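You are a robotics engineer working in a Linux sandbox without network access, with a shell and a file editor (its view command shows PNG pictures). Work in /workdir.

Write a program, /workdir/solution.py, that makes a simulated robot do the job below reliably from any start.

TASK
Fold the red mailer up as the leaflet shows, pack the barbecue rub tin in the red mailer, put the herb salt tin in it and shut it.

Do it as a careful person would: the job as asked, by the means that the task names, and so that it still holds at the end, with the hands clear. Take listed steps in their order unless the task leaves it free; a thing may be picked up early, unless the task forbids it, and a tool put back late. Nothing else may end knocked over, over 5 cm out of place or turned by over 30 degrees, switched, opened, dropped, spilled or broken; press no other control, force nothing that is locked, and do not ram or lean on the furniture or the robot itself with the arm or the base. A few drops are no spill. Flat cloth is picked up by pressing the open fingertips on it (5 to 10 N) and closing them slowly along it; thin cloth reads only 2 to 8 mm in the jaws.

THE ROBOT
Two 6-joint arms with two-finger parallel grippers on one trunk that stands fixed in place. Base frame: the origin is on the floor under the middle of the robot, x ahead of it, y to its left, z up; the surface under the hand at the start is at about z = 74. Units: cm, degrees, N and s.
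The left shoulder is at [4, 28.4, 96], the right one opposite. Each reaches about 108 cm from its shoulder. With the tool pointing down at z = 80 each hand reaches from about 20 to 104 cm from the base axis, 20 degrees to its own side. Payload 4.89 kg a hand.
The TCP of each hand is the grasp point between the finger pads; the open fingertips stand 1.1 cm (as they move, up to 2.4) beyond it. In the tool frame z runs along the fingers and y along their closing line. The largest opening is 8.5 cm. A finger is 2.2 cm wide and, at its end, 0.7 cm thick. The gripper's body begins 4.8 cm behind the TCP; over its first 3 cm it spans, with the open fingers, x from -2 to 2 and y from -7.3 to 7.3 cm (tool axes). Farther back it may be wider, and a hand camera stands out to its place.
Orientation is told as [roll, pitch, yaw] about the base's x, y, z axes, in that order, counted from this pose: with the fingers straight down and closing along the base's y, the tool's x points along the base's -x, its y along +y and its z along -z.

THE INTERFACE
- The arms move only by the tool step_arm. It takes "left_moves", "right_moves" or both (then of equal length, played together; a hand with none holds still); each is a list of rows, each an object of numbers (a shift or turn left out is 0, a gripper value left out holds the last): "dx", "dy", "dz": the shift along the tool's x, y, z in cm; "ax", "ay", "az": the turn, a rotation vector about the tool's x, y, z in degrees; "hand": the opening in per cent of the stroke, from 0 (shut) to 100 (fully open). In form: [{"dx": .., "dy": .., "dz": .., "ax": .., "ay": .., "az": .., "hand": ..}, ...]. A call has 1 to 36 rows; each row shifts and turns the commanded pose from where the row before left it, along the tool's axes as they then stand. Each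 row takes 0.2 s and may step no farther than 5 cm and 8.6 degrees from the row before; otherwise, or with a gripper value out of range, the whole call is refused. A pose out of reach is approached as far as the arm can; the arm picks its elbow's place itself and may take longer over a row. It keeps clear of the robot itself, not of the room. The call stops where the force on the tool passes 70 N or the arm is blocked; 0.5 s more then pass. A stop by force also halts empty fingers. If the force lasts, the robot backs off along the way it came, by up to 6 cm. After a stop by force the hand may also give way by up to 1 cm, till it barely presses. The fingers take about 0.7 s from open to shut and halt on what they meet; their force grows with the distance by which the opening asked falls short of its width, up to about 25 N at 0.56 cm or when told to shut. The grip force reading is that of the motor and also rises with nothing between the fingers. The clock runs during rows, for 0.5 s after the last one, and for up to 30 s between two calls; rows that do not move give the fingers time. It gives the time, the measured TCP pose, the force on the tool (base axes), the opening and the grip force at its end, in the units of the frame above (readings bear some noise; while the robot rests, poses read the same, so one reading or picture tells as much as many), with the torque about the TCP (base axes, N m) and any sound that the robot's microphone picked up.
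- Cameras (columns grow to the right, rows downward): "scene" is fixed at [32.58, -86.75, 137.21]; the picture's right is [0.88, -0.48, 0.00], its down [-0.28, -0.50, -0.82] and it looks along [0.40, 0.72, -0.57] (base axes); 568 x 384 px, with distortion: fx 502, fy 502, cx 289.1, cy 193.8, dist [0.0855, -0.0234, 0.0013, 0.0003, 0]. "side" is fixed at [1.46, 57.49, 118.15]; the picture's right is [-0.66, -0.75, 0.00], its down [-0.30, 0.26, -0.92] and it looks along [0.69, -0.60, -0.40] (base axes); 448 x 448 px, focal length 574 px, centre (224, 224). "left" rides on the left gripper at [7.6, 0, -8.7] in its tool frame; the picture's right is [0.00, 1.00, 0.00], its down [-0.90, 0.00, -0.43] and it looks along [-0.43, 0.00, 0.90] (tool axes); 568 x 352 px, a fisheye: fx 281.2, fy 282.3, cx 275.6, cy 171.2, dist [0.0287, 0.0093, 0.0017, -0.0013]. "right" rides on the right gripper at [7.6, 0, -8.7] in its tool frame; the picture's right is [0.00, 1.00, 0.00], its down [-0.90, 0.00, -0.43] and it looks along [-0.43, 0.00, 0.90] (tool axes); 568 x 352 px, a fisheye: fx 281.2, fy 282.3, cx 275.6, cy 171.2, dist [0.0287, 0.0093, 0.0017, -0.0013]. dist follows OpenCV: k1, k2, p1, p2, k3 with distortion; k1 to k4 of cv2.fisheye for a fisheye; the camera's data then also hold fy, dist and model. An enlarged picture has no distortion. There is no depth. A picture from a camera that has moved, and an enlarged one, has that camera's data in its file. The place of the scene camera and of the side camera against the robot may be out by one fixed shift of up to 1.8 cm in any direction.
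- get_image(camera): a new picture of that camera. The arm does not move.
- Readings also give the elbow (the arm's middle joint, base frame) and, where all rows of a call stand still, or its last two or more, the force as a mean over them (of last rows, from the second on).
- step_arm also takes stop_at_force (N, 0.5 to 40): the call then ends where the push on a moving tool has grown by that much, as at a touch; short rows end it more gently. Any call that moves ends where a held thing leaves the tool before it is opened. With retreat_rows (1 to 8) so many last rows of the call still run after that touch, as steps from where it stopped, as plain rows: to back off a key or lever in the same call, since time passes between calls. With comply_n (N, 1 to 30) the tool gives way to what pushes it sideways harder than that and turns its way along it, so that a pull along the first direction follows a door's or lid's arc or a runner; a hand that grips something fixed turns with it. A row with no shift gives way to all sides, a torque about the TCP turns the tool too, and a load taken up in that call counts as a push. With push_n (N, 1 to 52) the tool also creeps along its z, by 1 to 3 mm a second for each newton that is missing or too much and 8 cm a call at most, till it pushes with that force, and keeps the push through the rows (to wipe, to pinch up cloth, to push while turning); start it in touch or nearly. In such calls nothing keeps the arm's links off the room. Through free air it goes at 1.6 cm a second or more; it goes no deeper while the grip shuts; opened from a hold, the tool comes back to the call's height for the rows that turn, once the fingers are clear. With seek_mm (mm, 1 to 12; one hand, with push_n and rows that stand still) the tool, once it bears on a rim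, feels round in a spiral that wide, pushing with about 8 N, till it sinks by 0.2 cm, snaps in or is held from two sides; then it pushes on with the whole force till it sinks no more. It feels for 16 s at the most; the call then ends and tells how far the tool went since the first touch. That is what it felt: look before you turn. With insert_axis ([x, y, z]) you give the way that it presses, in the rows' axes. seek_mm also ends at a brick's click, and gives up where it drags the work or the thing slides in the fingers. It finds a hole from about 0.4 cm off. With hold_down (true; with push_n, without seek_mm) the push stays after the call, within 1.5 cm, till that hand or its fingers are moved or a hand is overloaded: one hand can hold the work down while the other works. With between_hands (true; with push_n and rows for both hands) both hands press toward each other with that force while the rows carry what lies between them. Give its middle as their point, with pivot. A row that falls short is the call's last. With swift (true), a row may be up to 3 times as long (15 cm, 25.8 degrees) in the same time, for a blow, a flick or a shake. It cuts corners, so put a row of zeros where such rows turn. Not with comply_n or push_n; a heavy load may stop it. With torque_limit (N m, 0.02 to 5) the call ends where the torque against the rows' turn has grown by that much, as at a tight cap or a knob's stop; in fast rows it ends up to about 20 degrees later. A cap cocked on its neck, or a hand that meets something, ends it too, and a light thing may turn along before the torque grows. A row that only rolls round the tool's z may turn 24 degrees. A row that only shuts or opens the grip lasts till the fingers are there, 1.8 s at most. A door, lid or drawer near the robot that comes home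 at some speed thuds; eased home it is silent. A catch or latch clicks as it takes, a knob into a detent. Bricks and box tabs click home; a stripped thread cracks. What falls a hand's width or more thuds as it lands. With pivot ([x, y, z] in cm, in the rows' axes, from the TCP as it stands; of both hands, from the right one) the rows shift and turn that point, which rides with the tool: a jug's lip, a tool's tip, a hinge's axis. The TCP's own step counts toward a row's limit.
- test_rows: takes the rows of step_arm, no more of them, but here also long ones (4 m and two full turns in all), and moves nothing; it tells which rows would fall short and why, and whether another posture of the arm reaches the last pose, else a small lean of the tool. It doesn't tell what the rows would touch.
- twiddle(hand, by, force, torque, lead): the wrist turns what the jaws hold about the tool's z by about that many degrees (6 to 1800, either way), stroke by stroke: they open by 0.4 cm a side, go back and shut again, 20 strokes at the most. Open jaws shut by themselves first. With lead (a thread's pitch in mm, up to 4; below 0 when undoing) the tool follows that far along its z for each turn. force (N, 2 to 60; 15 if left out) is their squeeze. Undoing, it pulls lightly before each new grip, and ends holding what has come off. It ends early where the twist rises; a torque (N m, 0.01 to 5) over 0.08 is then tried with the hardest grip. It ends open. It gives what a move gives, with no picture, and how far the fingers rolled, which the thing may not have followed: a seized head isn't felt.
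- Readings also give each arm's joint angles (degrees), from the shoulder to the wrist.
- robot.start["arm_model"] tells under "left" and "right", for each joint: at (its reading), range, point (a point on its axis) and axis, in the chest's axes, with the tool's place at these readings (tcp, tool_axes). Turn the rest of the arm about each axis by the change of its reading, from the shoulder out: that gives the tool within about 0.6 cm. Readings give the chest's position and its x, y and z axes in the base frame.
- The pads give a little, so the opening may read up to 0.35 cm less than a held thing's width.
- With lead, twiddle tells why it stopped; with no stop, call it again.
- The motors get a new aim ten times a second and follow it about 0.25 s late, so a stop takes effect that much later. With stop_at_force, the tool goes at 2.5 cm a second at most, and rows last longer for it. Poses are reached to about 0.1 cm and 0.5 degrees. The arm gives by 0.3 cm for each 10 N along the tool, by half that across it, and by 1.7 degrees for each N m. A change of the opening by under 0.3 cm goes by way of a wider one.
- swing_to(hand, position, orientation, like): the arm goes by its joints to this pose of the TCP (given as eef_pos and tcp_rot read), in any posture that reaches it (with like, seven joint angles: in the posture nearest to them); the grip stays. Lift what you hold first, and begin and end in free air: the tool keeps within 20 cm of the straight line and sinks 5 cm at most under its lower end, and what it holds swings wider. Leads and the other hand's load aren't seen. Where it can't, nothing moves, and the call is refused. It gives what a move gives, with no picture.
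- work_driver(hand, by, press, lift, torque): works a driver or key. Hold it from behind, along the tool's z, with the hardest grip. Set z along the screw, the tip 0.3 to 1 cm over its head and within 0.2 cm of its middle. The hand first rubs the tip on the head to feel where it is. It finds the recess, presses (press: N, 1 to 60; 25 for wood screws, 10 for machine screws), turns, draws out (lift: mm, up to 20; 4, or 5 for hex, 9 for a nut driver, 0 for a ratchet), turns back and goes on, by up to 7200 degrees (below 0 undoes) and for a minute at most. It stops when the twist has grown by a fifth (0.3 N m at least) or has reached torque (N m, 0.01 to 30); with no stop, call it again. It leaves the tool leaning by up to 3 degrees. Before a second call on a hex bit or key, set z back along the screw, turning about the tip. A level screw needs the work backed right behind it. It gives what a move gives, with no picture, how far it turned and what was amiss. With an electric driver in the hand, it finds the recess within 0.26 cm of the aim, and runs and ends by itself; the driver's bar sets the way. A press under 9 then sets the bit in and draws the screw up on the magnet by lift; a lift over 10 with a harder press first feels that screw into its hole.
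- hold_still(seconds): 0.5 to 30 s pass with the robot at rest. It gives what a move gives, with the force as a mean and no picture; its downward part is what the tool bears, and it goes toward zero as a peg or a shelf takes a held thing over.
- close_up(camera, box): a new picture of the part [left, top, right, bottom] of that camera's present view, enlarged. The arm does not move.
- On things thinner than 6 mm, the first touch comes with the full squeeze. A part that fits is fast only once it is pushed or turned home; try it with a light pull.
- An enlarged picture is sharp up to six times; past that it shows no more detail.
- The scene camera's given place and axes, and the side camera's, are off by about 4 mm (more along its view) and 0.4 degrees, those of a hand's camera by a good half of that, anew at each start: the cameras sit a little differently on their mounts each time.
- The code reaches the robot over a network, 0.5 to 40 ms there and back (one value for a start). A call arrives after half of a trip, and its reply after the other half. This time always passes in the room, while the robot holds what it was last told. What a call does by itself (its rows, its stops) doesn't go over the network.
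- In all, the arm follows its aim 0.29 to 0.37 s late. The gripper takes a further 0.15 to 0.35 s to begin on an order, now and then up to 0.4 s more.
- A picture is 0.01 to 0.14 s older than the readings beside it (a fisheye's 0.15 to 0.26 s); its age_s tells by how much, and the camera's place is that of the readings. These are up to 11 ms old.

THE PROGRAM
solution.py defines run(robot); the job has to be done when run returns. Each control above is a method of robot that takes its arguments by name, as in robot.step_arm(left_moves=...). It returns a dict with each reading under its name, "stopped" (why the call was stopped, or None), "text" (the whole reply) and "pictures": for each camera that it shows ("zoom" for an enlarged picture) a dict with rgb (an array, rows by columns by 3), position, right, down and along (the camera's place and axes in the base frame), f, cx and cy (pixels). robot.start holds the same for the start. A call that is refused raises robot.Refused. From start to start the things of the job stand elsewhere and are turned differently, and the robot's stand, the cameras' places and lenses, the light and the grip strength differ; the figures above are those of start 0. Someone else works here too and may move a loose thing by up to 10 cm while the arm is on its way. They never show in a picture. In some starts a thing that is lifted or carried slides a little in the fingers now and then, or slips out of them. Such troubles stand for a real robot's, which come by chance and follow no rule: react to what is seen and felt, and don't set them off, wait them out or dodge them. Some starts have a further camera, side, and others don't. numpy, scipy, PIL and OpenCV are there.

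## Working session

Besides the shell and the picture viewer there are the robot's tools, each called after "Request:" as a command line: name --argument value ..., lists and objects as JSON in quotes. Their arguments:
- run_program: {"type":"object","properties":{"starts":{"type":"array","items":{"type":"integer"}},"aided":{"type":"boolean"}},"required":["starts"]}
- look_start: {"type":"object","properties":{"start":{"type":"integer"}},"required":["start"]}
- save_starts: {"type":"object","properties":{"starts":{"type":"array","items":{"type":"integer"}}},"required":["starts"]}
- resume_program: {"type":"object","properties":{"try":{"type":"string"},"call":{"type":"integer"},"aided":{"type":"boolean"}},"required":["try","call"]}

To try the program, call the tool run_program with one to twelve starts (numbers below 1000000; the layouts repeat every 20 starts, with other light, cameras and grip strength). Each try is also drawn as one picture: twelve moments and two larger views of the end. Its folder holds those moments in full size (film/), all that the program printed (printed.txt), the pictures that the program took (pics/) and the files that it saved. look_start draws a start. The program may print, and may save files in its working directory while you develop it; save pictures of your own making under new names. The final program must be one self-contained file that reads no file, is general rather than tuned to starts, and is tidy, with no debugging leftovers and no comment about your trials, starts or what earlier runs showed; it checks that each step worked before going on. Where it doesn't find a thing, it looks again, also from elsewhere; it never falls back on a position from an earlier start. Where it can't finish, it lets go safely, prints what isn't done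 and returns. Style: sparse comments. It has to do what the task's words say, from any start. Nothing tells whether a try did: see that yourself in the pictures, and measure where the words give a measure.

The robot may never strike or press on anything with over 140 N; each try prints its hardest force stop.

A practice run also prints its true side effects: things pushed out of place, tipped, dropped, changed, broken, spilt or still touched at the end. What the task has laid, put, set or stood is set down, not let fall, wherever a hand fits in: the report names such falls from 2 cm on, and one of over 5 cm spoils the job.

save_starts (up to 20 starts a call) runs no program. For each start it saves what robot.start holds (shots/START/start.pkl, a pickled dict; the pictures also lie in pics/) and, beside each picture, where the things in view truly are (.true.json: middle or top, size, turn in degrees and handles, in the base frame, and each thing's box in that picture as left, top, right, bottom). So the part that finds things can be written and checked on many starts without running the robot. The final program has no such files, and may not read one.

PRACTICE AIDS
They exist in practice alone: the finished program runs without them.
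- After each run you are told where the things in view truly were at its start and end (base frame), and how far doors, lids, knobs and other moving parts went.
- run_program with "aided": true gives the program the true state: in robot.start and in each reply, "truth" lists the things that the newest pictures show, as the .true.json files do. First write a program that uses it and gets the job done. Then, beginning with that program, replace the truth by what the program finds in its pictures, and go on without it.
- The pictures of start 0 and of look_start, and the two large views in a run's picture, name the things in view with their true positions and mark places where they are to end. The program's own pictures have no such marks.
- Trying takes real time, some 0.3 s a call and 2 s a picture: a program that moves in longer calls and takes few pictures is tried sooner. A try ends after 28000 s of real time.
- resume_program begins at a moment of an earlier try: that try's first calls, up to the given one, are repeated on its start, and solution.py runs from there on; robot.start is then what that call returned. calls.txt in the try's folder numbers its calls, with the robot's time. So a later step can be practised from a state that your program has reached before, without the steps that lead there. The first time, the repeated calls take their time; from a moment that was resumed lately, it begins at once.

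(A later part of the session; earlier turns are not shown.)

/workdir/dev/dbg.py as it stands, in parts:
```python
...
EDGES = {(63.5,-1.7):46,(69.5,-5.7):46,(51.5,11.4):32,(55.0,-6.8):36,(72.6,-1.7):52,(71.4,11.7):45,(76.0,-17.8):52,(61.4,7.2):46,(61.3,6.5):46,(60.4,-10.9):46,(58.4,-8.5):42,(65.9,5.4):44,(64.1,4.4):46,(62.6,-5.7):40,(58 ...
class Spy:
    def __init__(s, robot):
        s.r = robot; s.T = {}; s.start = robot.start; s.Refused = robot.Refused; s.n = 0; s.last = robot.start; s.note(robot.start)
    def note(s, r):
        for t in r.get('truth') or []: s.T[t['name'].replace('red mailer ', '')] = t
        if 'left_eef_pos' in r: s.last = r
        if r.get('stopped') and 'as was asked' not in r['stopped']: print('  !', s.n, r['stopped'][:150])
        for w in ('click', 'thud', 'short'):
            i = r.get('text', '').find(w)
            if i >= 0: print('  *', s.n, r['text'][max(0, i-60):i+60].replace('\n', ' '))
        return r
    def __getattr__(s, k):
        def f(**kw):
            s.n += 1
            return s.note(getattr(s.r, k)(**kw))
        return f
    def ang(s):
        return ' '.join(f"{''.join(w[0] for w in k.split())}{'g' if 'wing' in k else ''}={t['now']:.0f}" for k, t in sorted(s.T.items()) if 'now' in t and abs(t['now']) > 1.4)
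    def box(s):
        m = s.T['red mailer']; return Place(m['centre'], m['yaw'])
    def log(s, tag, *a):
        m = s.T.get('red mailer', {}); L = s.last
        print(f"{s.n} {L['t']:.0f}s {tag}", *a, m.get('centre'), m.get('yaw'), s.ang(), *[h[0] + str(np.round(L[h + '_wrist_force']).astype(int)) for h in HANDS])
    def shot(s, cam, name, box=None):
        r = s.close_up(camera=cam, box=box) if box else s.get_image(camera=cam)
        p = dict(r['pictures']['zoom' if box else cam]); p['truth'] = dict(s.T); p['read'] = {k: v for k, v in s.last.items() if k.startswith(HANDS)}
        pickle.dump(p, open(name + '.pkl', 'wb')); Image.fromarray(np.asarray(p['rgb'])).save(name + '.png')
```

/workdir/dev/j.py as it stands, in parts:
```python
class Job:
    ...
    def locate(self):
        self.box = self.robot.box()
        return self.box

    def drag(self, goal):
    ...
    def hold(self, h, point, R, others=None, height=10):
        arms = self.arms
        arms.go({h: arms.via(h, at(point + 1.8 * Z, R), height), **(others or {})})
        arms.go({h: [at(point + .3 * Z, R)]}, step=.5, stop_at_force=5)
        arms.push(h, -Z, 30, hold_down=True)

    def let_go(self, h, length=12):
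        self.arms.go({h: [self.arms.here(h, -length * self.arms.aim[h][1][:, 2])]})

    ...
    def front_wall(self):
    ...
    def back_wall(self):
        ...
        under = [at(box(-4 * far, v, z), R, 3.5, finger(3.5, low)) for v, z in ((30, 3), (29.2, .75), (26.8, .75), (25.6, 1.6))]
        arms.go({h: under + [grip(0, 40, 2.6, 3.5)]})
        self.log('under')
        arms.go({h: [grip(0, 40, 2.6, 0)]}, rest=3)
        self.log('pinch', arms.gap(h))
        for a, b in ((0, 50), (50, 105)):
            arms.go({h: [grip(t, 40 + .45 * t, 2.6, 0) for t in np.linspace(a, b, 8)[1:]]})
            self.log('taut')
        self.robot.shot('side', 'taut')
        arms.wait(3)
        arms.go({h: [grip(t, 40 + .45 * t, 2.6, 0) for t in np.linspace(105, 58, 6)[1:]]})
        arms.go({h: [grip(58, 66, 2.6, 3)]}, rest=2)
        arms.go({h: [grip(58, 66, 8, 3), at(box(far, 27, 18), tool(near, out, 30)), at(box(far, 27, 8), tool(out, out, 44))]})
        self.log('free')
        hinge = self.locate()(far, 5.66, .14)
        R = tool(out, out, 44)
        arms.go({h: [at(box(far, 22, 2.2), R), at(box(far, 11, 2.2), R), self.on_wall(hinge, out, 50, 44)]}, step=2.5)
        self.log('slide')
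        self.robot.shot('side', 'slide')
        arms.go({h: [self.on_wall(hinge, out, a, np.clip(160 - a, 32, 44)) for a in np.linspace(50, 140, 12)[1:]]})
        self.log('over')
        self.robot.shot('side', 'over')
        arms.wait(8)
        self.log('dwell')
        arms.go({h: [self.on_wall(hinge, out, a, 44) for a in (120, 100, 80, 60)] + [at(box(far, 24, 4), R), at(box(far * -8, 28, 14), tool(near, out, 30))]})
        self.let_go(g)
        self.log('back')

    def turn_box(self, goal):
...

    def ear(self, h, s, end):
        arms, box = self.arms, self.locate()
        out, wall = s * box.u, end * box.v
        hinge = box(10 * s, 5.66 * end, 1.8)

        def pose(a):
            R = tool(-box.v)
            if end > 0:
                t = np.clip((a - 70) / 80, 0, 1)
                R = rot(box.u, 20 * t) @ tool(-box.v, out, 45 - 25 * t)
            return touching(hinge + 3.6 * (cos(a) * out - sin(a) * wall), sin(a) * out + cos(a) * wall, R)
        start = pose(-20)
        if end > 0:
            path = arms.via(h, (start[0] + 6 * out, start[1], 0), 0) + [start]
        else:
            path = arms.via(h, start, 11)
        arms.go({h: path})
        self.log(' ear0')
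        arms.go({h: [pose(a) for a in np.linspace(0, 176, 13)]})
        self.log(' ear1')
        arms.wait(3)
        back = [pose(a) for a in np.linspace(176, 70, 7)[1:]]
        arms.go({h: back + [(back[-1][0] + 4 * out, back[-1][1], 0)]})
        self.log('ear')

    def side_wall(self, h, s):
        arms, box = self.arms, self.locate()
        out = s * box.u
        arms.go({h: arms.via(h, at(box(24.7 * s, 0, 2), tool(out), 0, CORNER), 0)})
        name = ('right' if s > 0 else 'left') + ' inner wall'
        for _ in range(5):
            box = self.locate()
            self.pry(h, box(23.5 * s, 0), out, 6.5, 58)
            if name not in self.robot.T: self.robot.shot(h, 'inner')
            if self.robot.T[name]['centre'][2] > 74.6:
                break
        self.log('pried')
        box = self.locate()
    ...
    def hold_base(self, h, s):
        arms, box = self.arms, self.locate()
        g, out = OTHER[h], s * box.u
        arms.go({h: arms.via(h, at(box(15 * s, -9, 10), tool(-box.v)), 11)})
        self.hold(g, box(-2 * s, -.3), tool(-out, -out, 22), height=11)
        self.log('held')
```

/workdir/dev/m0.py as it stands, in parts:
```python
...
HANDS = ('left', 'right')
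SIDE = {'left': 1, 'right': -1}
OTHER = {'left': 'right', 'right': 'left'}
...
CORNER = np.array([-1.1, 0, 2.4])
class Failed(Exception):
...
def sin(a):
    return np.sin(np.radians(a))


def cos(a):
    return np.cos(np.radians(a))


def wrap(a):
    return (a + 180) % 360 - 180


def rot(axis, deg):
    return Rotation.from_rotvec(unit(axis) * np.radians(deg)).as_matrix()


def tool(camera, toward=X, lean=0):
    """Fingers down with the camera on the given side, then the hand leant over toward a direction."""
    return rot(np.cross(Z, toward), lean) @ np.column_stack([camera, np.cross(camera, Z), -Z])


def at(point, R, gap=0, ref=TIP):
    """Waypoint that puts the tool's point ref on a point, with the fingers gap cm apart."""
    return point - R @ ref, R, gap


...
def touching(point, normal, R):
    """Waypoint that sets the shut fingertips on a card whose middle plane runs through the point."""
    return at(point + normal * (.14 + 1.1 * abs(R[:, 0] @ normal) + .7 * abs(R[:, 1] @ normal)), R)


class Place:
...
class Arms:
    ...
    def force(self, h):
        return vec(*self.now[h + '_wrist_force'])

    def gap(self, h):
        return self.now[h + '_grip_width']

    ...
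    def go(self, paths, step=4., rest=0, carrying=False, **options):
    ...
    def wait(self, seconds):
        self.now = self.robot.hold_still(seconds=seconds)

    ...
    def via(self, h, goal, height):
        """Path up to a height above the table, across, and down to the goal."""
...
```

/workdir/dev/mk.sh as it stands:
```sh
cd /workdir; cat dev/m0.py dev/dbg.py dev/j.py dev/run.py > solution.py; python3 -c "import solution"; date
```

Request:
run_program --starts '[12]' --aided true

```text
start 12: the program ran to its end; ended at 207 s after 103 calls; force stops 5, the hardest at 70 N; side effects: gift right side is still touched; picture: runs/019_start12/film.png
truly, at the start (base frame, cm): red mailer middle [64.1, 4.4, 74.1], turned -28.0 degrees; barbecue rub tin middle [55.7, 38.9, 74.9], turned -158.0 degrees; red mailer inside top [64.3, 4.8, 74.3], turned -28.0 degrees; herb salt tin middle [64.3, -36.7, 74.9], turned 97.0 degrees; red mailer left lid wing middle [62.2, 25.2, 74.1], turned to 0.0 degrees (shut 90.0, open 0.0); red mailer right front ear middle [71.1, -9.1, 74.1], turned to -0.0 degrees (shut 90.0, open 0.0); red mailer left back ear middle [57.2, 17.9, 74.1], turned to 0.0 degrees (shut 90.0, open 0.0); red mailer tuck flap middle [76.2, 27.1, 74.1], turned to -0.0 degrees (shut 90.0, open 0.0); red mailer lid middle [72.3, 19.8, 74.1], turned to -0.0 degrees (shut 90.0, open 0.0); red mailer front wall middle [60.0, -3.3, 74.1], turned to 0.0 degrees (shut 90.0, open 0.0); red mailer left inner wall middle [46.1, 14.0, 74.1], turned to -0.0 degrees (shut 90.0, open 0.0); red mailer left wall top middle [49.1, 12.4, 74.1], turned to -0.0 degrees (shut 90.0, open 0.0); red mailer back wall middle [68.3, 12.2, 74.1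], turned to -0.0 degrees (shut 90.0, open 0.0); red mailer left outer wall middle [52.2, 10.8, 74.1], turned to -0.0 degrees (shut 90.0, open 0.0); red mailer right outer wall middle [76.0, -2.0, 74.1], turned to -0.0 degrees (shut 90.0, open 0.0); red mailer right wall top middle [79.1, -3.6, 74.1], turned to 0.0 degrees (shut 90.0, open 0.0)
truly, at the end (base frame, cm): red mailer middle [56.5, 16.1, 74.1], turned -87.0 degrees; barbecue rub tin middle [56.3, 42.8, 74.9], turned -177.0 degrees; red mailer inside top [56.9, 16.2, 74.3], turned -87.0 degrees; herb salt tin middle [64.3, -36.7, 74.9], turned 97.0 degrees; red mailer right back ear middle [64.0, 4.0, 76.9], turned to 1.3 degrees (shut 90.0, open 0.0); red mailer right outer wall middle [57.2, 2.7, 74.1], turned to -0.0 degrees (shut 90.0, open 0.0); red mailer right wall top middle [57.4, -0.8, 74.2], turned to 0.8 degrees (shut 90.0, open 0.0); red mailer right front ear middle [51.5, 3.4, 77.2], turned to 11.0 degrees (shut 90.0, open 0.0); red mailer right inner wall middle [57.6, -4.2, 74.2], turned to 0.7 degrees (shut 90.0, open 0.0); red mailer back wall middle [63.4, 16.5, 77.0], turned to 65.4 degrees (shut 90.0, open 0.0); red mailer right lid wing middle [69.1, 5.3, 84.0], turned to -1.4 degrees (shut 90.0, open 0.0); red mailer front wall middle [50.4, 15.8, 77.2], turned to 81.1 degrees (shut 90.0, open 0.0); red mailer lid middle [68.4, 16.8, 84.0], turned to -16.8 degrees (shut 90.0, open 0.0); red mailer tuck flap middle [73.8, 17.1, 90.3], turned to 2.3 degrees (shut 90.0, open 0.0); red mailer left back ear middle [62.7, 29.0, 76.9], turned to -1.1 degrees (shut 90.0, open 0.0); red mailer left outer wall middle [55.7, 29.6, 74.2], turned to 0.0 degrees (shut 90.0, open 0.0)
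truly, parts that move: red mailer left lid wing turns from 90 (shut) to 0 (open) degrees: 0 at the start, 0 to 0.3 on the way, 0.3 at the end; red mailer right front ear turns from 90 (shut) to 0 (open) degrees: -0 at the start, -8.3 to 12 on the way, 11 at the end; red mailer left back ear turns from 90 (shut) to 0 (open) degrees: 0 at the start, -2.6 to 0.4 on the way, -1.1 at the end; red mailer tuck flap turns from 90 (shut) to 0 (open) degrees: -0 at the start, -18.4 to 49.3 on the way, 2.3 at the end; red mailer lid turns from 90 (shut) to 0 (open) degrees: -0 at the start, -35.3 to 8.6 on the way, -16.8 at the end; red mailer front wall turns from 90 (shut) to 0 (open) degrees: 0 at the start, -0.4 to 138.9 on the way, 81.1 at the end; red mailer left inner wall turns from 90 (shut) to 0 (open) degrees: -0 at the start, -0 to -0 on the way, -0 at the end; red mailer left wall top turns from 90 (shut) to 0 (open) degrees: -0 at the start, -0.2 to -0 on the way, -0.1 at the end
, 74.1] -88.0 bw=66 fw=81 l=-17 rfe=11 rlwg=-2 tf=2 l[0 1 1] r[ 0 -1  0]
64 151s  arc -0.81 0.06 [55.5, 11.8, 74.1] -88.0 bw=66 fw=81 l=-17 rfe=11 rlwg=-2 tf=2 l[0 0 1] r[0 0 0]
69 159s  arc -0.71 0.02 [55.4, 12.6, 74.1] -88.0 bw=66 fw=81 l=-17 rfe=11 rlwg=-2 tf=2 l[0 0 0] r[ 0  0 -1]
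74 168s  arc -0.77 0.01 [55.3, 13.3, 74.1] -88.0 bw=66 fw=81 l=-17 rfe=11 rlwg=-2 tf=2 l[0 1 1] r[ 1  0 -1]
79 176s  arc -0.71 -0.00 [55.3, 14.0, 74.1] -88.0 bw=66 fw=81 l=-17 rfe=11 rlwg=-2 tf=2 l[-1  0  1] r[ 0  0 -1]
84 184s  arc -0.75 -0.01 [55.3, 14.7, 74.1] -88.0 bw=66 fw=81 l=-17 rfe=11 tf=2 l[-1  0  0] r[0 1 0]
85 185s pried [55.3, 14.7, 74.1] -88.0 bw=66 fw=81 l=-17 rfe=11 tf=2 l[0 0 1] r[0 0 1]
86 189s under [55.3, 14.6, 74.1] -88.0 bw=66 fw=81 l=-17 rfe=11 tf=2 l[ 0 -1  1] r[0 1 1]
87 190s raise [55.3, 14.6, 74.1] -88.0 bw=66 fw=81 l=-17 rfe=11 tf=2 l[1 1 1] r[0 0 0]
88 192s raise [55.3, 14.6, 74.1] -88.0 bw=66 fw=81 l=-17 rfe=11 tf=2 l[0 0 1] r[0 0 1]
89 193s raise [55.3, 14.6, 74.1] -88.0 bw=66 fw=81 l=-17 rfe=11 tf=2 l[0 0 0] r[0 0 0]
90 194s raise [55.3, 14.9, 74.1] -87.0 bw=66 fw=81 l=-17 rfe=11 tf=2 l[ 3 25  1] r[ -4 -24   3]
92 195s open [55.3, 14.5, 74.1] -87.0 bw=66 fw=81 l=-17 rfe=11 tf=2 l[0 3 1] r[ 0 -2  0]
93 197s s1 [55.4, 14.7, 74.1] -87.0 bw=66 fw=81 l=-17 rfe=11 tf=2 l[ 4 15 -1] r[ -6 -18  15]
95 199s s2 [55.6, 15.7, 74.2] -87.0 bw=66 fw=81 l=-17 rfe=11 tf=2 l[ 4 39 -1] r[ -6 -50  38]
  ! 96 stopped in row 2 (right hand): the force on the tool passed its limit at 70 N (the readings are from after the stop) (hand on the other arm); the comm
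96 200s s2 [55.9, 15.8, 74.2] -87.0 bw=66 fw=81 l=-17 rfe=11 tf=2 l[3 3 5] r[-1 -5  4]
  ! 98 stopped in row 5 (right hand): the force on the tool passed its limit at 70 N (the readings are from after the stop) (hand on the other arm); the comm
98 202s s3 [56.1, 16.1, 74.1] -87.0 bw=65 fw=81 l=-17 rfe=11 tf=2 l[0 1 0] r[-1 -2  1]
  ! 99 stopped in row 5 (right hand): the force on the tool passed its limit at 70 N (the readings are from after the stop) (hand on the other arm); the comm
99 204s s4 [56.3, 16.2, 74.1] -87.0 bw=65 fw=81 l=-17 rfe=11 tf=2 l[-2  7  6] r[ -1 -10   2]
  ! 100 stopped in row 2 (right hand): the force on the tool passed its limit at 70 N (the readings are from after the stop) (hand on the other arm); the comm
100 205s s5 0.0 [56.4, 16.2, 74.1] -87.0 bw=65 fw=81 l=-17 rfe=11 tf=2 l[-1 -2  4] r[0 0 0]
103 207s rolled [56.5, 16.1, 74.1] -87.0 bw=65 fw=81 l=-17 rfe=11 tf=2 l[1 1 3] r[-1  0  0]
```

```bash
cd /workdir; cat runs/019*/printed.txt
```

```text
3 7s drag [60. -6. 74.] 0 [59.3, -6.1, 74.2] -1.0  l[ 2  5 10] r[0 1 9]
11 22s  arc -0.05 -0.01 [59.3, -6.1, 74.1] -1.0 fw=52 l[-6  3 31] r[-3 -8  3]
14 37s dwell [59.4, -6.1, 74.1] -1.0 fw=139 lfe=-8 rfe=-8 l[-6  5 29] r[ 0 -7  2]
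15 38s front [59.4, -6.1, 74.1] -1.0 fw=82 l[-6  4 29] r[0 0 0]
23 54s  arc 0.03 -0.03 [59.5, -6.4, 74.1] -1.0 fw=82 tf=49 l[1 8 3] r[-5 -9 31]
25 59s under [59.5, -6.4, 74.1] -1.0 fw=82 tf=22 l[0 0 0] r[ -4 -10  31]
26 60s pinch 0.31 [59.5, -6.3, 74.1] -1.0 fw=82 l=2 tf=37 l[-1 -3  1] r[-4 -6 30]
27 63s taut [59.6, -6.2, 74.3] -1.0 bw=42 fw=82 l=9 tf=10 l[ 2 -2 -5] r[-4 -4 32]
28 65s taut [59.6, -6.2, 74.3] -1.0 bw=100 fw=82 l=5 tf=-18 l[ 7  4 -6] r[-5 -3 32]
33 76s free [59.6, -6.1, 74.1] -1.0 bw=50 fw=82 tf=3 l[ 0  0 -1] r[-3 -2 29]
34 78s slide [59.6, -6.1, 74.1] -1.0 bw=62 fw=82 tf=3 l[0 0 0] r[-3 -2 28]
36 81s over [59.6, -6.1, 74.1] -1.0 bw=135 fw=82 l=-34 tf=2 l[-3 13  6] r[-1 -2 30]
38 90s dwell [59.6, -6.1, 74.1] -1.0 bw=136 fw=82 lbe=-3 l=-35 rbe=-3 tf=2 l[-1 10  4] r[-1 -4 29]
40 96s back [59.6, -6.2, 74.1] -1.0 bw=75 fw=82 l=-17 tf=2 l[0 0 1] r[-1  0  0]
42 101s pinch 0.28 [59.6, -6.4, 74.1] -1.0 bw=73 fw=90 l=-17 tf=2 l[0 0 0] r[-1  0  1]
45 108s turned [59.  0. 74.] [58.6, 0.0, 74.1] -90.0 bw=71 fw=82 l=-17 tf=2 l[-1  0  0] r[0 0 0]
51 119s held [58.6, 0.0, 74.1] -90.0 bw=71 fw=82 l=-17 tf=2 l[-7  1 31] r[0 1 0]
52 121s  ear0 [58.6, 0.0, 74.1] -90.0 bw=71 fw=82 l=-17 tf=2 l[-8  1 30] r[0 0 0]
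  ! 53 stopped in row 13 (left hand): the force on the tool passed its limit at 70 N (the readings are from after the stop); the commanded pose is now the me
53 124s  ear1 [60.2, 3.3, 74.1] -73.0 bw=68 fw=90 l=-17 rfe=12 tf=2 l[ 0 -1  3] r[0 1 0]
55 129s ear [60.5, 4.2, 74.1] -74.0 bw=67 fw=82 l=-17 rfe=11 tf=2 l[0 0 1] r[-1  1  0]
56 132s  ear0 [60.3, 4.4, 74.1] -74.0 bw=67 fw=82 l=-17 rbe=2 rfe=11 tf=2 l[0 0 4] r[1 0 0]
57 135s  ear1 [55.6, 11.1, 74.1] -87.0 bw=66 fw=81 l=-17 rbe=2 rfe=11 rlwg=-2 tf=2 l[0 0 0] r[ 0 -1  0]
59 141s ear [55.4, 11.1, 74.1] -88.0 bw=66 fw=81 l=-17 rfe=11 rlwg=-2 tf=2 l[0 1 1] r[ 0 -1  0]
64 151s  arc -0.81 0.06 [55.5, 11.8, 74.1] -88.0 bw=66 fw=81 l=-17 rfe=11 rlwg=-2 tf=2 l[0 0 1] r[0 0 0]
69 159s  arc -0.71 0.02 [55.4, 12.6, 74.1] -88.0 bw=66 fw=81 l=-17 rfe=11 rlwg=-2 tf=2 l[0 0 0] r[ 0  0 -1]
74 168s  arc -0.77 0.01 [55.3, 13.3, 74.1] -88.0 bw=66 fw=81 l=-17 rfe=11 rlwg=-2 tf=2 l[0 1 1] r[ 1  0 -1]
79 176s  arc -0.71 -0.00 [55.3, 14.0, 74.1] -88.0 bw=66 fw=81 l=-17 rfe=11 rlwg=-2 tf=2 l[-1  0  1] r[ 0  0 -1]
84 184s  arc -0.75 -0.01 [55.3, 14.7, 74.1] -88.0 bw=66 fw=81 l=-17 rfe=11 tf=2 l[-1  0  0] r[0 1 0]
85 185s pried [55.3, 14.7, 74.1] -88.0 bw=66 fw=81 l=-17 rfe=11 tf=2 l[0 0 1] r[0 0 1]
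86 189s under [55.3, 14.6, 74.1] -88.0 bw=66 fw=81 l=-17 rfe=11 tf=2 l[ 0 -1  1] r[0 1 1]
87 190s raise [55.3, 14.6, 74.1] -88.0 bw=66 fw=81 l=-17 rfe=11 tf=2 l[1 1 1] r[0 0 0]
88 192s raise [55.3, 14.6, 74.1] -88.0 bw=66 fw=81 l=-17 rfe=11 tf=2 l[0 0 1] r[0 0 1]
89 193s raise [55.3, 14.6, 74.1] -88.0 bw=66 fw=81 l=-17 rfe=11 tf=2 l[0 0 0] r[0 0 0]
90 194s raise [55.3, 14.9, 74.1] -87.0 bw=66 fw=81 l=-17 rfe=11 tf=2 l[ 3 25  1] r[ -4 -24   3]
92 195s open [55.3, 14.5, 74.1] -87.0 bw=66 fw=81 l=-17 rfe=11 tf=2 l[0 3 1] r[ 0 -2  0]
93 197s s1 [55.4, 14.7, 74.1] -87.0 bw=66 fw=81 l=-17 rfe=11 tf=2 l[ 4 15 -1] r[ -6 -18  15]
95 199s s2 [55.6, 15.7, 74.2] -87.0 bw=66 fw=81 l=-17 rfe=11 tf=2 l[ 4 39 -1] r[ -6 -50  38]
  ! 96 stopped in row 2 (right hand): the force on the tool passed its limit at 70 N (the readings are from after the stop) (hand on the other arm); the comm
96 200s s2 [55.9, 15.8, 74.2] -87.0 bw=66 fw=81 l=-17 rfe=11 tf=2 l[3 3 5] r[-1 -5  4]
  ! 98 stopped in row 5 (right hand): the force on the tool passed its limit at 70 N (the readings are from after the stop) (hand on the other arm); the comm
98 202s s3 [56.1, 16.1, 74.1] -87.0 bw=65 fw=81 l=-17 rfe=11 tf=2 l[0 1 0] r[-1 -2  1]
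  ! 99 stopped in row 5 (right hand): the force on the tool passed its limit at 70 N (the readings are from after the stop) (hand on the other arm); the comm
99 204s s4 [56.3, 16.2, 74.1] -87.0 bw=65 fw=81 l=-17 rfe=11 tf=2 l[-2  7  6] r[ -1 -10   2]
  ! 100 stopped in row 2 (right hand): the force on the tool passed its limit at 70 N (the readings are from after the stop) (hand on the other arm); the comm
100 205s s5 0.0 [56.4, 16.2, 74.1] -87.0 bw=65 fw=81 l=-17 rfe=11 tf=2 l[-1 -2  4] r[0 0 0]
103 207s rolled [56.5, 16.1, 74.1] -87.0 bw=65 fw=81 l=-17 rfe=11 tf=2 l[1 1 3] r[-1  0  0]
```

```bash
cd /workdir; cat > dev/mont.py <<'E'
import sys
from PIL import Image
d=sys.argv[1]; ims=[Image.open(f'{d}/{n}.png').convert('RGB') for n in sys.argv[2:]]
H=440; ims=[i.resize((int(i.width*H/i.height),H)) for i in ims]
rows=[];cur=[];w=0
for i in ims:
    if w+i.width>1500 and cur: rows.append(cur);cur=[];w=0
    cur.append(i);w+=i.width
rows.append(cur)
o=Image.new('RGB',(max(sum(i.width for i in r) for r in rows),H*len(rows)))
for k,r in enumerate(rows):
    x=0
    for i in r: o.paste(i,(x,k*H)); x+=i.width
o.save('/workdir/pics/m.png')
E
python3 dev/mont.py runs/019_start12 taut slide over b b2
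```

```text
(no output)
```

View /workdir/pics/m.png

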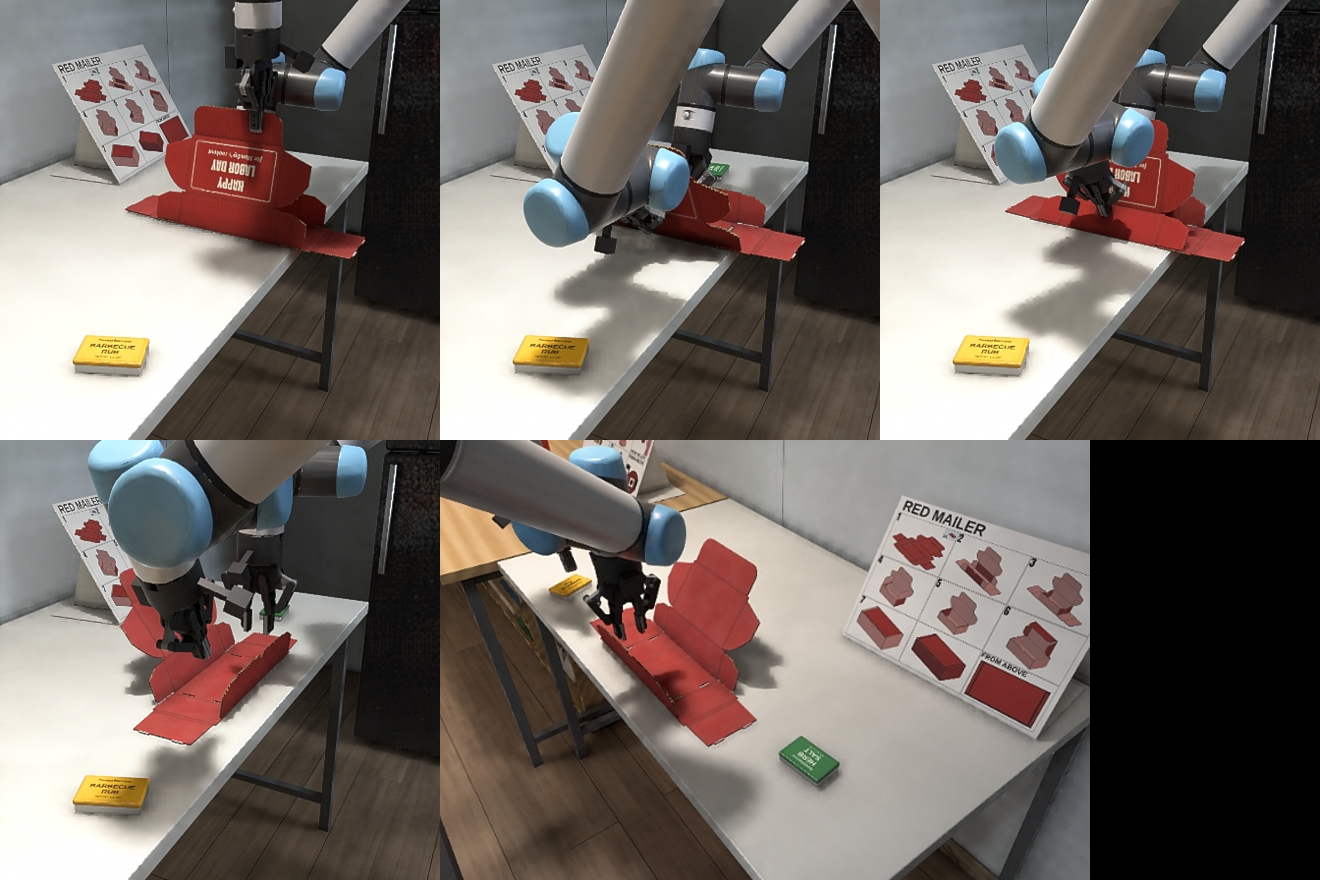

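```bash
cd /workdir; cat > dev/run.py <<'E'


def run(robot):
    job = Job(Spy(robot))
    arms, h, s, end = job.arms, 'right', 1, -1
    job.robot.shot('scene', 'a')
    for z, r, lean in ((1.8, 3.6, 0), (.6, 4.3, 0), (.6, 4.3, 15)):
        box = job.locate()
        out, wall = s * box.u, end * box.v
        hinge = box(10 * s, 5.66 * end, z)
        R = tool(-box.v, wall, lean)
        pose = lambda a: touching(hinge + r * (cos(a) * out - sin(a) * wall), sin(a) * out + cos(a) * wall, R)
        arms.go({h: [pose(-20)]})
        for a in list(range(-10, 60, 10)) + list(range(70, 180, 20)):
            arms.go({h: [pose(a)]})
            job.log(f'{z} {a}', job.robot.T['right front ear']['now'], job.robot.T['front wall']['now'], box.R.T @ arms.force(h))
            if np.linalg.norm(arms.force(h)) > 8: 
                job.robot.shot(h, f'j{z}{lean}'); job.robot.shot('scene', f'k{z}{lean}', [150, 100, 400, 300])
                break
        else:
            return
        arms.go({h: [pose(-20)]})
E
sh dev/mk.sh
```

```text
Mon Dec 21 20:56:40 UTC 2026
```

Request:
resume_program --try "019_start12" --call 52 --aided true

```text
start 12: the program ran to its end; ended at 143 s after 30 calls; force stops 0; side effects: gift is still touched; picture: runs/020_start12/film.png
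truly, at the start (base frame, cm): red mailer middle [64.1, 4.4, 74.1], turned -28.0 degrees; barbecue rub tin middle [55.7, 38.9, 74.9], turned -158.0 degrees; red mailer inside top [64.3, 4.8, 74.3], turned -28.0 degrees; herb salt tin middle [64.3, -36.7, 74.9], turned 97.0 degrees; red mailer left lid wing middle [62.2, 25.2, 74.1], turned to 0.0 degrees (shut 90.0, open 0.0); red mailer right front ear middle [71.1, -9.1, 74.1], turned to -0.0 degrees (shut 90.0, open 0.0); red mailer left back ear middle [57.2, 17.9, 74.1], turned to 0.0 degrees (shut 90.0, open 0.0); red mailer tuck flap middle [76.2, 27.1, 74.1], turned to -0.0 degrees (shut 90.0, open 0.0); red mailer lid middle [72.3, 19.8, 74.1], turned to -0.0 degrees (shut 90.0, open 0.0); red mailer front wall middle [60.0, -3.3, 74.1], turned to 0.0 degrees (shut 90.0, open 0.0); red mailer left inner wall middle [46.1, 14.0, 74.1], turned to -0.0 degrees (shut 90.0, open 0.0); red mailer left wall top middle [49.1, 12.4, 74.1], turned to -0.0 degrees (shut 90.0, open 0.0); red mailer back wall middle [68.3, 12.2, 74.1], turned to -0.0 degrees (shut 90.0, open 0.0); red mailer left outer wall middle [52.2, 10.8, 74.1], turned to -0.0 degrees (shut 90.0, open 0.0); red mailer right outer wall middle [76.0, -2.0, 74.1], turned to -0.0 degrees (shut 90.0, open 0.0); red mailer right wall top middle [79.1, -3.6, 74.1], turned to 0.0 degrees (shut 90.0, open 0.0)
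truly, at the end (base frame, cm): red mailer middle [59.3, 0.2, 74.1], turned -86.0 degrees; barbecue rub tin middle [55.7, 38.9, 74.9], turned -158.0 degrees; red mailer inside top [59.7, 0.3, 74.3], turned -86.0 degrees; herb salt tin middle [64.3, -36.7, 74.9], turned 97.0 degrees; red mailer right front ear middle [54.6, -12.5, 77.2], turned to 13.0 degrees (shut 90.0, open 0.0); red mailer front wall middle [53.2, -0.2, 77.2], turned to 81.8 degrees (shut 90.0, open 0.0); red mailer back wall middle [66.0, 0.7, 77.1], turned to 70.0 degrees (shut 90.0, open 0.0); red mailer right outer wall middle [60.2, -13.2, 74.1], turned to 0.0 degrees (shut 90.0, open 0.0); red mailer right wall top middle [60.4, -16.7, 74.2], turned to 1.0 degrees (shut 90.0, open 0.0); red mailer left outer wall middle [58.5, 13.7, 74.2], turned to 0.3 degrees (shut 90.0, open 0.0); red mailer left front ear middle [52.4, 12.3, 77.1], turned to -0.6 degrees (shut 90.0, open 0.0); red mailer left back ear middle [65.2, 13.1, 77.0], turned to -1.3 degrees (shut 90.0, open 0.0); red mailer right inner wall middle [60.6, -20.1, 74.2], turned to 0.0 degrees (shut 90.0, open 0.0); red mailer lid middle [70.4, 1.0, 84.5], turned to -16.6 degrees (shut 90.0, open 0.0); red mailer left wall top middle [58.2, 17.2, 74.2], turned to -0.1 degrees (shut 90.0, open 0.0); red mailer right back ear middle [66.9, -11.8, 77.0], turned to -1.4 degrees (shut 90.0, open 0.0)
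truly, parts that move: red mailer left lid wing turns from 90 (shut) to 0 (open) degrees: 0 at the start, 0 to 0.3 on the way, 0.3 at the end; red mailer right front ear turns from 90 (shut) to 0 (open) degrees: -0 at the start, -8 to 29.8 on the way, 13 at the end; red mailer left back ear turns from 90 (shut) to 0 (open) degrees: 0 at the start, -1.4 to 0.3 on the way, -1.3 at the end; red mailer tuck flap turns from 90 (shut) to 0 (open) degrees: -0 at the start, -18.3 to 48.8 on the way, 2.8 at the end; red mailer lid turns from 90 (shut) to 0 (open) degrees: -0 at the start, -34.8 to 7.8 on the way, -16.6 at the end; red mailer front wall turns from 90 (shut) to 0 (open) degrees: 0 at the start, -0.4 to 138.8 on the way, 81.8 at the end; red mailer left inner wall turns from 90 (shut) to 0 (open) degrees: -0 at the start, -0 to -0 on the way, -0 at the end; red mailer left wall top turns from 90 (shut) to 0 (open) degrees: -0 at the start, -0.1 to -0 on the way, -0.1 at the end
3 123s 1.8 -10 2.9 83.8 [-0.3 -0.7  0.8] [58.7, 0.1, 74.1] -90.0 bw=70 fw=84 l=-17 rfe=3 l[-7  2 30] r[-1  0  1]
4 124s 1.8 0 5.2 90.4 [0.  0.5 0.1] [58.7, 0.1, 74.1] -90.0 bw=70 fw=90 l=-17 rfe=5 l[-7  2 30] r[0 0 0]
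5 124s 1.8 10 7.1 92.9 [-1.  -1.4 -0.7] [58.7, 0.1, 74.1] -90.0 bw=70 fw=93 l=-17 rfe=7 l[-7  3 29] r[-1  1 -1]
6 125s 1.8 20 17.0 94.6 [-0.5 -2.1  0. ] [58.7, 0.1, 74.1] -90.0 bw=70 fw=95 l=-17 rfe=17 l[-8  2 30] r[-2  0  0]
7 126s 1.8 30 25.3 94.8 [-0.7 -2.9 -0.1] [58.7, 0.1, 74.1] -90.0 bw=70 fw=95 l=-17 rfe=25 l[-7  1 30] r[-3  1  0]
8 127s 1.8 40 29.5 94.9 [ 3.7 -6.3  2.8] [58.9, 0.1, 74.1] -89.0 bw=70 fw=95 l=-17 rfe=30 l[-2  2 29] r[-6 -4  3]
9 128s 1.8 50 29.7 95.2 [11.8 -8.5  5.5] [59.1, 0.2, 74.2] -88.0 bw=70 fw=95 l=-17 rfe=30 l[ 3  4 28] r[ -8 -12   6]
14 131s 0.6 -10 12.8 81.8 [-0.08  0.5   0.1 ] [59.1, 0.2, 74.1] -88.0 bw=70 fw=82 l=-17 rfe=13 l[ 2  5 28] r[0 0 0]
15 132s 0.6 0 12.8 88.8 [-0.24 -1.09  1.1 ] [59.1, 0.2, 74.1] -88.0 bw=70 fw=89 l=-17 rfe=13 l[ 1  3 29] r[-1  0  1]
16 133s 0.6 10 12.8 94.4 [ 0.27 -0.91  0.2 ] [59.1, 0.2, 74.1] -88.0 bw=70 fw=94 l=-17 rfe=13 l[ 2  4 29] r[-1  0  0]
17 134s 0.6 20 21.0 96.7 [-0.79 -8.28  1.4 ] [59.2, 0.2, 74.2] -87.0 bw=70 fw=97 l=-17 rfe=21 l[ 5  2 28] r[-8  0  1]
22 137s 0.6 -10 12.7 81.8 [-0.61 -0.27 -0.6 ] [59.2, 0.2, 74.1] -87.0 bw=70 fw=82 l=-17 rfe=13 l[ 3  2 31] r[ 0  1 -1]
23 138s 0.6 0 12.7 81.8 [0.24 0.69 0.  ] [59.2, 0.2, 74.1] -87.0 bw=70 fw=82 l=-17 rfe=13 l[ 4  2 31] r[1 0 0]
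24 139s 0.6 10 12.7 81.8 [ 0.09 -0.2  -0.1 ] [59.2, 0.2, 74.1] -87.0 bw=70 fw=82 l=-17 rfe=13 l[ 3  2 30] r[0 0 0]
25 140s 0.6 20 19.5 87.6 [ 0.71 -1.74  0.6 ] [59.2, 0.2, 74.1] -87.0 bw=70 fw=88 l=-17 rfe=20 l[ 3  2 30] r[-2 -1  1]
26 141s 0.6 30 28.3 93.9 [ 1.06 -2.76 -1.  ] [59.2, 0.2, 74.1] -87.0 bw=70 fw=94 l=-17 rfe=28 l[ 4  2 30] r[-3 -1 -1]
27 142s 0.6 40 29.4 96.2 [10.01 -9.54  1.4 ] [59.3, 0.2, 74.2] -86.0 bw=70 fw=96 l=-17 rfe=29 l[ 6  5 31] r[ -9 -10   1]
```

```bash
cd /workdir
python3 - <<'E'
s=open('dev/j.py').read()
a=s.index("    def ear(self"); b=s.index("    def side_wall(")
s=s[:a]+'''    def ear(self, h, s, end):
        arms, box = self.arms, self.locate()
        out, wall = s * box.u, end * box.v
        tilt = rot(np.cross(Z, wall), 2)

        def grip(a, gap, shift=0):
            along = cos(a) * out - sin(a) * wall
            point = box(10 * s, 5.66 * end, .14) + tilt @ (4 * along + 3 * Z)
            return at(point + shift, tilt @ tool(end * along, along, 22), gap)
        axis = grip(0, 0)[1][:, 2]
        arms.go({h: arms.via(h, grip(0, 4, .7 * wall - 5 * axis), 10) + [grip(0, 4, .7 * wall), grip(0, 3.4)]})
        arms.go({h: [grip(0, 0)]}, rest=3)
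        self.log(' ear0', arms.gap(h))
        for a, b in ((0, 80), (80, 130), (130, 152)):
            arms.go({h: [grip(t, 0) for t in np.linspace(a, b, int((b - a) / 7.5) + 2)[1:]]})
            self.log(' ear1')
        arms.wait(7)
        arms.go({h: [grip(t, 0) for t in np.linspace(152, 92, 9)[1:]]})
        arms.go({h: [grip(92, 2)]}, rest=2)
        self.let_go(h, 6)
        self.log('ear')

    def ears(self, h):
        arms, box = self.arms, self.locate()
        s = -SIDE[h]
        g, out = OTHER[h], s * box.u
        self.hold(g, box(-14 * s, 0), tool(-out, -out, 25), {h: arms.via(h, at(box(17 * s, 5, 10), tool(out, out, 22)), 11)}, 11)
        self.ear(h, s, 1)
        self.ear(h, s, -1)

'''+s[b:]
s=s.replace("for a in np.linspace(50, 140, 12)[1:]]})","for a in np.linspace(50, 153, 13)[1:]]})")
s=s.replace("""        arms.go({h: arms.via(h, at(box(15 * s, -9, 10), tool(-box.v)), 11)})
        self.hold(g, box(-2 * s, -.3), tool(-out, -out, 22), height=11)""","""        arms.go({h: arms.via(h, at(box(24.7 * s, 0, 2), tool(out), 0, CORNER), 10)})
        self.hold(g, box(-2 * s, -.3), tool(-out, -out, 22), height=11)""")
s=s.replace("""        arms.go({h: arms.via(h, at(box(24.7 * s, 0, 2), tool(out), 0, CORNER), 0)})
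        name""","        name")
for k in ("        self.robot.shot('side', 'taut')\n","        self.robot.shot('side', 'slide')\n","        self.robot.shot('side', 'over')\n"): s=s.replace(k,'')
s=s.replace("self.robot.shot('side',","self.robot.shot('side' if s < 0 else 'scene',")
open('dev/j.py','w').write(s)
s=open('dev/dbg.py').read()
s=s.replace("class Spy:","LOG = open('log.txt', 'w')\ndef say(*a):\n    print(*a, file=LOG, flush=True)\nclass Spy:")
s=s.replace("print('  !', s.n, r['stopped'][:150])","say('  !', s.n, r['stopped'][:110]); s.hard = s.hard or 'limit' in r['stopped']").replace("print('  *'","say('  *'").replace("        print(f\"{s.n}","        say(f\"{s.n}").replace("s.n = 0;","s.n = 0; s.hard = False;")
s=s.replace("for h in HANDS])\n    def shot","for h in HANDS])\n        if s.hard: s.hard = False; s.shot('scene', 'hard'); raise Failed('hard stop')\n    def shot")
s=s.replace("m.get('centre'), m.get('yaw')","*m.get('centre', []), m.get('yaw')")
open('dev/dbg.py','w').write(s)
E
cat > dev/run.py <<'E'


def run(robot):
    job = Job(Spy(robot))
    try:
        yaw = 0 if abs(wrap(job.box.yaw)) < 90 else 180
        job.drag(Place((job.edge + 14, -6 * cos(yaw)), yaw))
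        job.front_wall()
        job.back_wall()
        job.turn_box(Place((np.clip(58, job.edge + 13, job.edge + 21), 0), -90))
        job.robot.shot('scene', 'b')
        if job.robot.T['back wall']['now'] < 65: return
        job.ears('right')
        job.ears('left')
        job.robot.shot('side', 'c'); job.robot.shot('scene', 'c2')
        job.hold_base('left', -1)
        job.side_wall('left', -1)
    except Failed as e:
        print(e)
E
sh dev/mk.sh; rm -f log.txt
```

```text
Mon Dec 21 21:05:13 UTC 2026
```

Request:
run_program --starts '[12,18]' --aided true

```text
start 12: the program ran to its end; ended at 7 s after 4 calls; force stops 1, the hardest at 70 N; side effects: gift front is still touched; gift back is still touched; picture: runs/021_start12/film.png
truly, at the start (base frame, cm): red mailer middle [64.1, 4.4, 74.1], turned -28.0 degrees; barbecue rub tin middle [55.7, 38.9, 74.9], turned -158.0 degrees; red mailer inside top [64.3, 4.8, 74.3], turned -28.0 degrees; herb salt tin middle [64.3, -36.7, 74.9], turned 97.0 degrees; red mailer left lid wing middle [62.2, 25.2, 74.1], turned to 0.0 degrees (shut 90.0, open 0.0); red mailer right front ear middle [71.1, -9.1, 74.1], turned to -0.0 degrees (shut 90.0, open 0.0); red mailer left back ear middle [57.2, 17.9, 74.1], turned to 0.0 degrees (shut 90.0, open 0.0); red mailer tuck flap middle [76.2, 27.1, 74.1], turned to -0.0 degrees (shut 90.0, open 0.0); red mailer lid middle [72.3, 19.8, 74.1], turned to -0.0 degrees (shut 90.0, open 0.0); red mailer front wall middle [60.0, -3.3, 74.1], turned to 0.0 degrees (shut 90.0, open 0.0); red mailer left inner wall middle [46.1, 14.0, 74.1], turned to -0.0 degrees (shut 90.0, open 0.0); red mailer left wall top middle [49.1, 12.4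, 74.1], turned to -0.0 degrees (shut 90.0, open 0.0); red mailer back wall middle [68.3, 12.2, 74.1], turned to -0.0 degrees (shut 90.0, open 0.0); red mailer left outer wall middle [52.2, 10.8, 74.1], turned to -0.0 degrees (shut 90.0, open 0.0); red mailer right outer wall middle [76.0, -2.0, 74.1], turned to -0.0 degrees (shut 90.0, open 0.0); red mailer right wall top middle [79.1, -3.6, 74.1], turned to 0.0 degrees (shut 90.0, open 0.0)
truly, at the end (base frame, cm): red mailer middle [60.5, -3.7, 74.2], turned -8.0 degrees; barbecue rub tin middle [55.7, 38.9, 74.9], turned -158.0 degrees; red mailer inside top [60.6, -3.3, 74.3], turned -8.0 degrees; herb salt tin middle [64.3, -36.7, 74.9], turned 97.0 degrees; red mailer front wall middle [59.3, -12.4, 74.2], turned to -0.2 degrees (shut 90.0, open 0.0); red mailer back wall middle [61.8, 5.0, 74.1], turned to 0.0 degrees (shut 90.0, open 0.0); red mailer lid middle [63.0, 13.6, 74.1], turned to 0.0 degrees (shut 90.0, open 0.0); red mailer left back ear middle [49.4, 6.7, 74.2], turned to 0.3 degrees (shut 90.0, open 0.0); red mailer right front ear middle [71.7, -14.0, 74.2], turned to 1.2 degrees (shut 90.0, open 0.0); red mailer left lid wing middle [51.6, 15.3, 74.2], turned to 0.3 degrees (shut 90.0, open 0.0); red mailer left outer wall middle [47.2, -1.8, 74.2], turned to 0.0 degrees (shut 90.0, open 0.0); red mailer tuck flap middle [64.2, 21.8, 74.2], turned to 0.2 degrees (shut 90.0, open 0.0); red mailer right outer wall middle [73.9, -5.6, 74.2], turned to 0.2 degrees (shut 90.0, open 0.0); red mailer left front ear middle [46.9, -10.5, 74.2], turned to 1.2 degrees (shut 90.0, open 0.0); red mailer right back ear middle [74.1, 3.1, 74.2], turned to 0.7 degrees (shut 90.0, open 0.0); red mailer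 left wall top middle [43.7, -1.3, 74.2], turned to -0.0 degrees (shut 90.0, open 0.0)
truly, parts that move: red mailer left lid wing turns from 90 (shut) to 0 (open) degrees: 0 at the start, 0 to 0.3 on the way, 0.3 at the end; red mailer right front ear turns from 90 (shut) to 0 (open) degrees: -0 at the start, -0 to 1.2 on the way, 1.2 at the end; red mailer left back ear turns from 90 (shut) to 0 (open) degrees: 0 at the start, 0 to 0.3 on the way, 0.3 at the end; red mailer tuck flap turns from 90 (shut) to 0 (open) degrees: -0 at the start, -0 to 0.2 on the way, 0.2 at the end; red mailer lid turns from 90 (shut) to 0 (open) degrees: -0 at the start, -0 to -0 on the way, 0 at the end; red mailer front wall turns from 90 (shut) to 0 (open) degrees: 0 at the start, -0.2 to 0 on the way, -0.2 at the end; red mailer left inner wall turns from 90 (shut) to 0 (open) degrees: -0 at the start, -0 to -0 on the way, -0 at the end; red mailer left wall top turns from 90 (shut) to 0 (open) degrees: -0 at the start, -0 to -0 on the way, -0 at the end
hard stop

start 18: the program ran to its end; ended at 56 s after 28 calls; force stops 1, the hardest at 70 N; side effects: gift is still touched; picture: runs/021_start18/film.png
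truly, at the start (base frame, cm): red mailer middle [62.6, 5.1, 74.1], turned 158.0 degrees; barbecue rub tin middle [60.4, 24.0, 74.9], turned 8.0 degrees; red mailer inside top [62.4, 4.7, 74.3], turned 158.0 degrees; herb salt tin middle [49.2, -45.3, 74.9], turned 98.0 degrees; red mailer right front ear middle [54.3, 17.9, 74.1], turned to -0.0 degrees (shut 90.0, open 0.0); red mailer front wall middle [65.9, 13.2, 74.1], turned to 0.0 degrees (shut 90.0, open 0.0); red mailer right outer wall middle [50.1, 10.2, 74.1], turned to -0.0 degrees (shut 90.0, open 0.0); red mailer right wall top middle [46.9, 11.6, 74.1], turned to 0.0 degrees (shut 90.0, open 0.0); red mailer tuck flap middle [52.8, -18.7, 74.1], turned to -0.0 degrees (shut 90.0, open 0.0); red mailer right inner wall middle [43.7, 12.9, 74.1], turned to 0.0 degrees (shut 90.0, open 0.0); red mailer left front ear middle [77.4, 8.4, 74.1], turned to -0.0 degrees (shut 90.0, open 0.0); red mailer left lid wing middle [66.6, -15.4, 74.1], turned to 0.0 degrees (shut 90.0, open 0.0); red mailer right back ear middle [47.7, 1.8, 74.1], turned to 0.0 degrees (shut 90.0, open 0.0); red mailer lid middle [55.9, -11.0, 74.1], turned to -0.0 degrees (shut 90.0, open 0.0); red mailer back wall middle [59.2, -3.1, 74.1], turned to -0.0 degrees (shut 90.0, open 0.0); red mailer left outer wall middle [75.1, 0.0, 74.1], turned to -0.0 degrees (shut 90.0, open 0.0)
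truly, at the end (base frame, cm): red mailer middle [50.2, 6.5, 74.1], turned 175.0 degrees; barbecue rub tin middle [60.4, 24.0, 74.9], turned 8.0 degrees; red mailer inside top [50.1, 6.1, 74.3], turned 175.0 degrees; herb salt tin middle [49.2, -45.3, 74.9], turned 98.0 degrees; red mailer front wall middle [50.7, 12.6, 77.2], turned to 81.3 degrees (shut 90.0, open 0.0); red mailer tuck flap middle [48.0, -19.1, 74.2], turned to 1.1 degrees (shut 90.0, open 0.0); red mailer back wall middle [49.4, -2.3, 74.2], turned to 0.0 degrees (shut 90.0, open 0.0); red mailer left front ear middle [63.1, 11.6, 77.1], turned to -0.8 degrees (shut 90.0, open 0.0); red mailer left outer wall middle [63.6, 5.4, 74.2], turned to 0.1 degrees (shut 90.0, open 0.0); red mailer lid middle [48.7, -10.9, 74.2], turned to -0.0 degrees (shut 90.0, open 0.0); red mailer right front ear middle [38.2, 13.7, 77.1], turned to -0.8 degrees (shut 90.0, open 0.0); red mailer right outer wall middle [36.7, 7.6, 74.2], turned to 0.2 degrees (shut 90.0, open 0.0); red mailer left back ear middle [61.9, -3.2, 74.2], turned to 0.3 degrees (shut 90.0, open 0.0); red mailer left wall top middle [67.1, 5.1, 74.2], turned to 0.0 degrees (shut 90.0, open 0.0); red mailer left lid wing middle [60.2, -11.9, 74.2], turned to 0.3 degrees (shut 90.0, open 0.0); red mailer right back ear middle [37.0, -1.1, 74.2], turned to 0.4 degrees (shut 90.0, open 0.0)
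truly, parts that move: red mailer right front ear turns from 90 (shut) to 0 (open) degrees: -0 at the start, -6.6 to 0.2 on the way, -0.8 at the end; red mailer front wall turns from 90 (shut) to 0 (open) degrees: 0 at the start, 0 to 138.1 on the way, 81.3 at the end; red mailer right outer wall turns from 90 (shut) to 0 (open) degrees: -0 at the start, -0 to 0.2 on the way, 0.2 at the end; red mailer right wall top turns from 90 (shut) to 0 (open) degrees: 0 at the start, 0 to 0 on the way, -0 at the end; red mailer tuck flap turns from 90 (shut) to 0 (open) degrees: -0 at the start, -0 to 1.1 on the way, 1.1 at the end; red mailer right inner wall turns from 90 (shut) to 0 (open) degrees: 0 at the start, 0 to 0 on the way, -0 at the end; red mailer left front ear turns from 90 (shut) to 0 (open) degrees: -0 at the start, -6.6 to 0.4 on the way, -0.8 at the end; red mailer left lid wing turns from 90 (shut) to 0 (open) degrees: 0 at the start, 0 to 0.3 on the way, 0.3 at the end
hard stop
```

```bash
cd /workdir; tail -n +8 runs/021*12/log.txt; cat runs/021*18/log.txt | cut -c1-130 | head -60
```

```text
3 7s drag [49.  6. 74.] 180 53.0 6.5 74.2 171.0  l[3 0 5] r[ 3 -2  8]
7 13s drag [49.  6. 74.] 180 50.0 6.1 74.2 175.0  l[ 5  2 10] r[2 1 9]
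15 27s  arc -0.03 -0.03 50.0 6.1 74.1 175.0 fw=52 l[0 9 5] r[-4 -3 29]
18 41s dwell 50.0 6.1 74.1 175.0 fw=138 lfe=-7 rfe=-7 l[1 4 3] r[-5 -3 30]
19 43s front 50.0 6.1 74.1 175.0 fw=81 l[0 0 0] r[-5 -3 30]
  ! 27 stopped in row 5 (left hand): the force on the tool passed its limit at 70 N (the readings are from after the 
27 56s  arc -0.03 0.04 50.2 6.5 74.1 175.0 fw=81 l[0 1 4] r[0 0 0]
```

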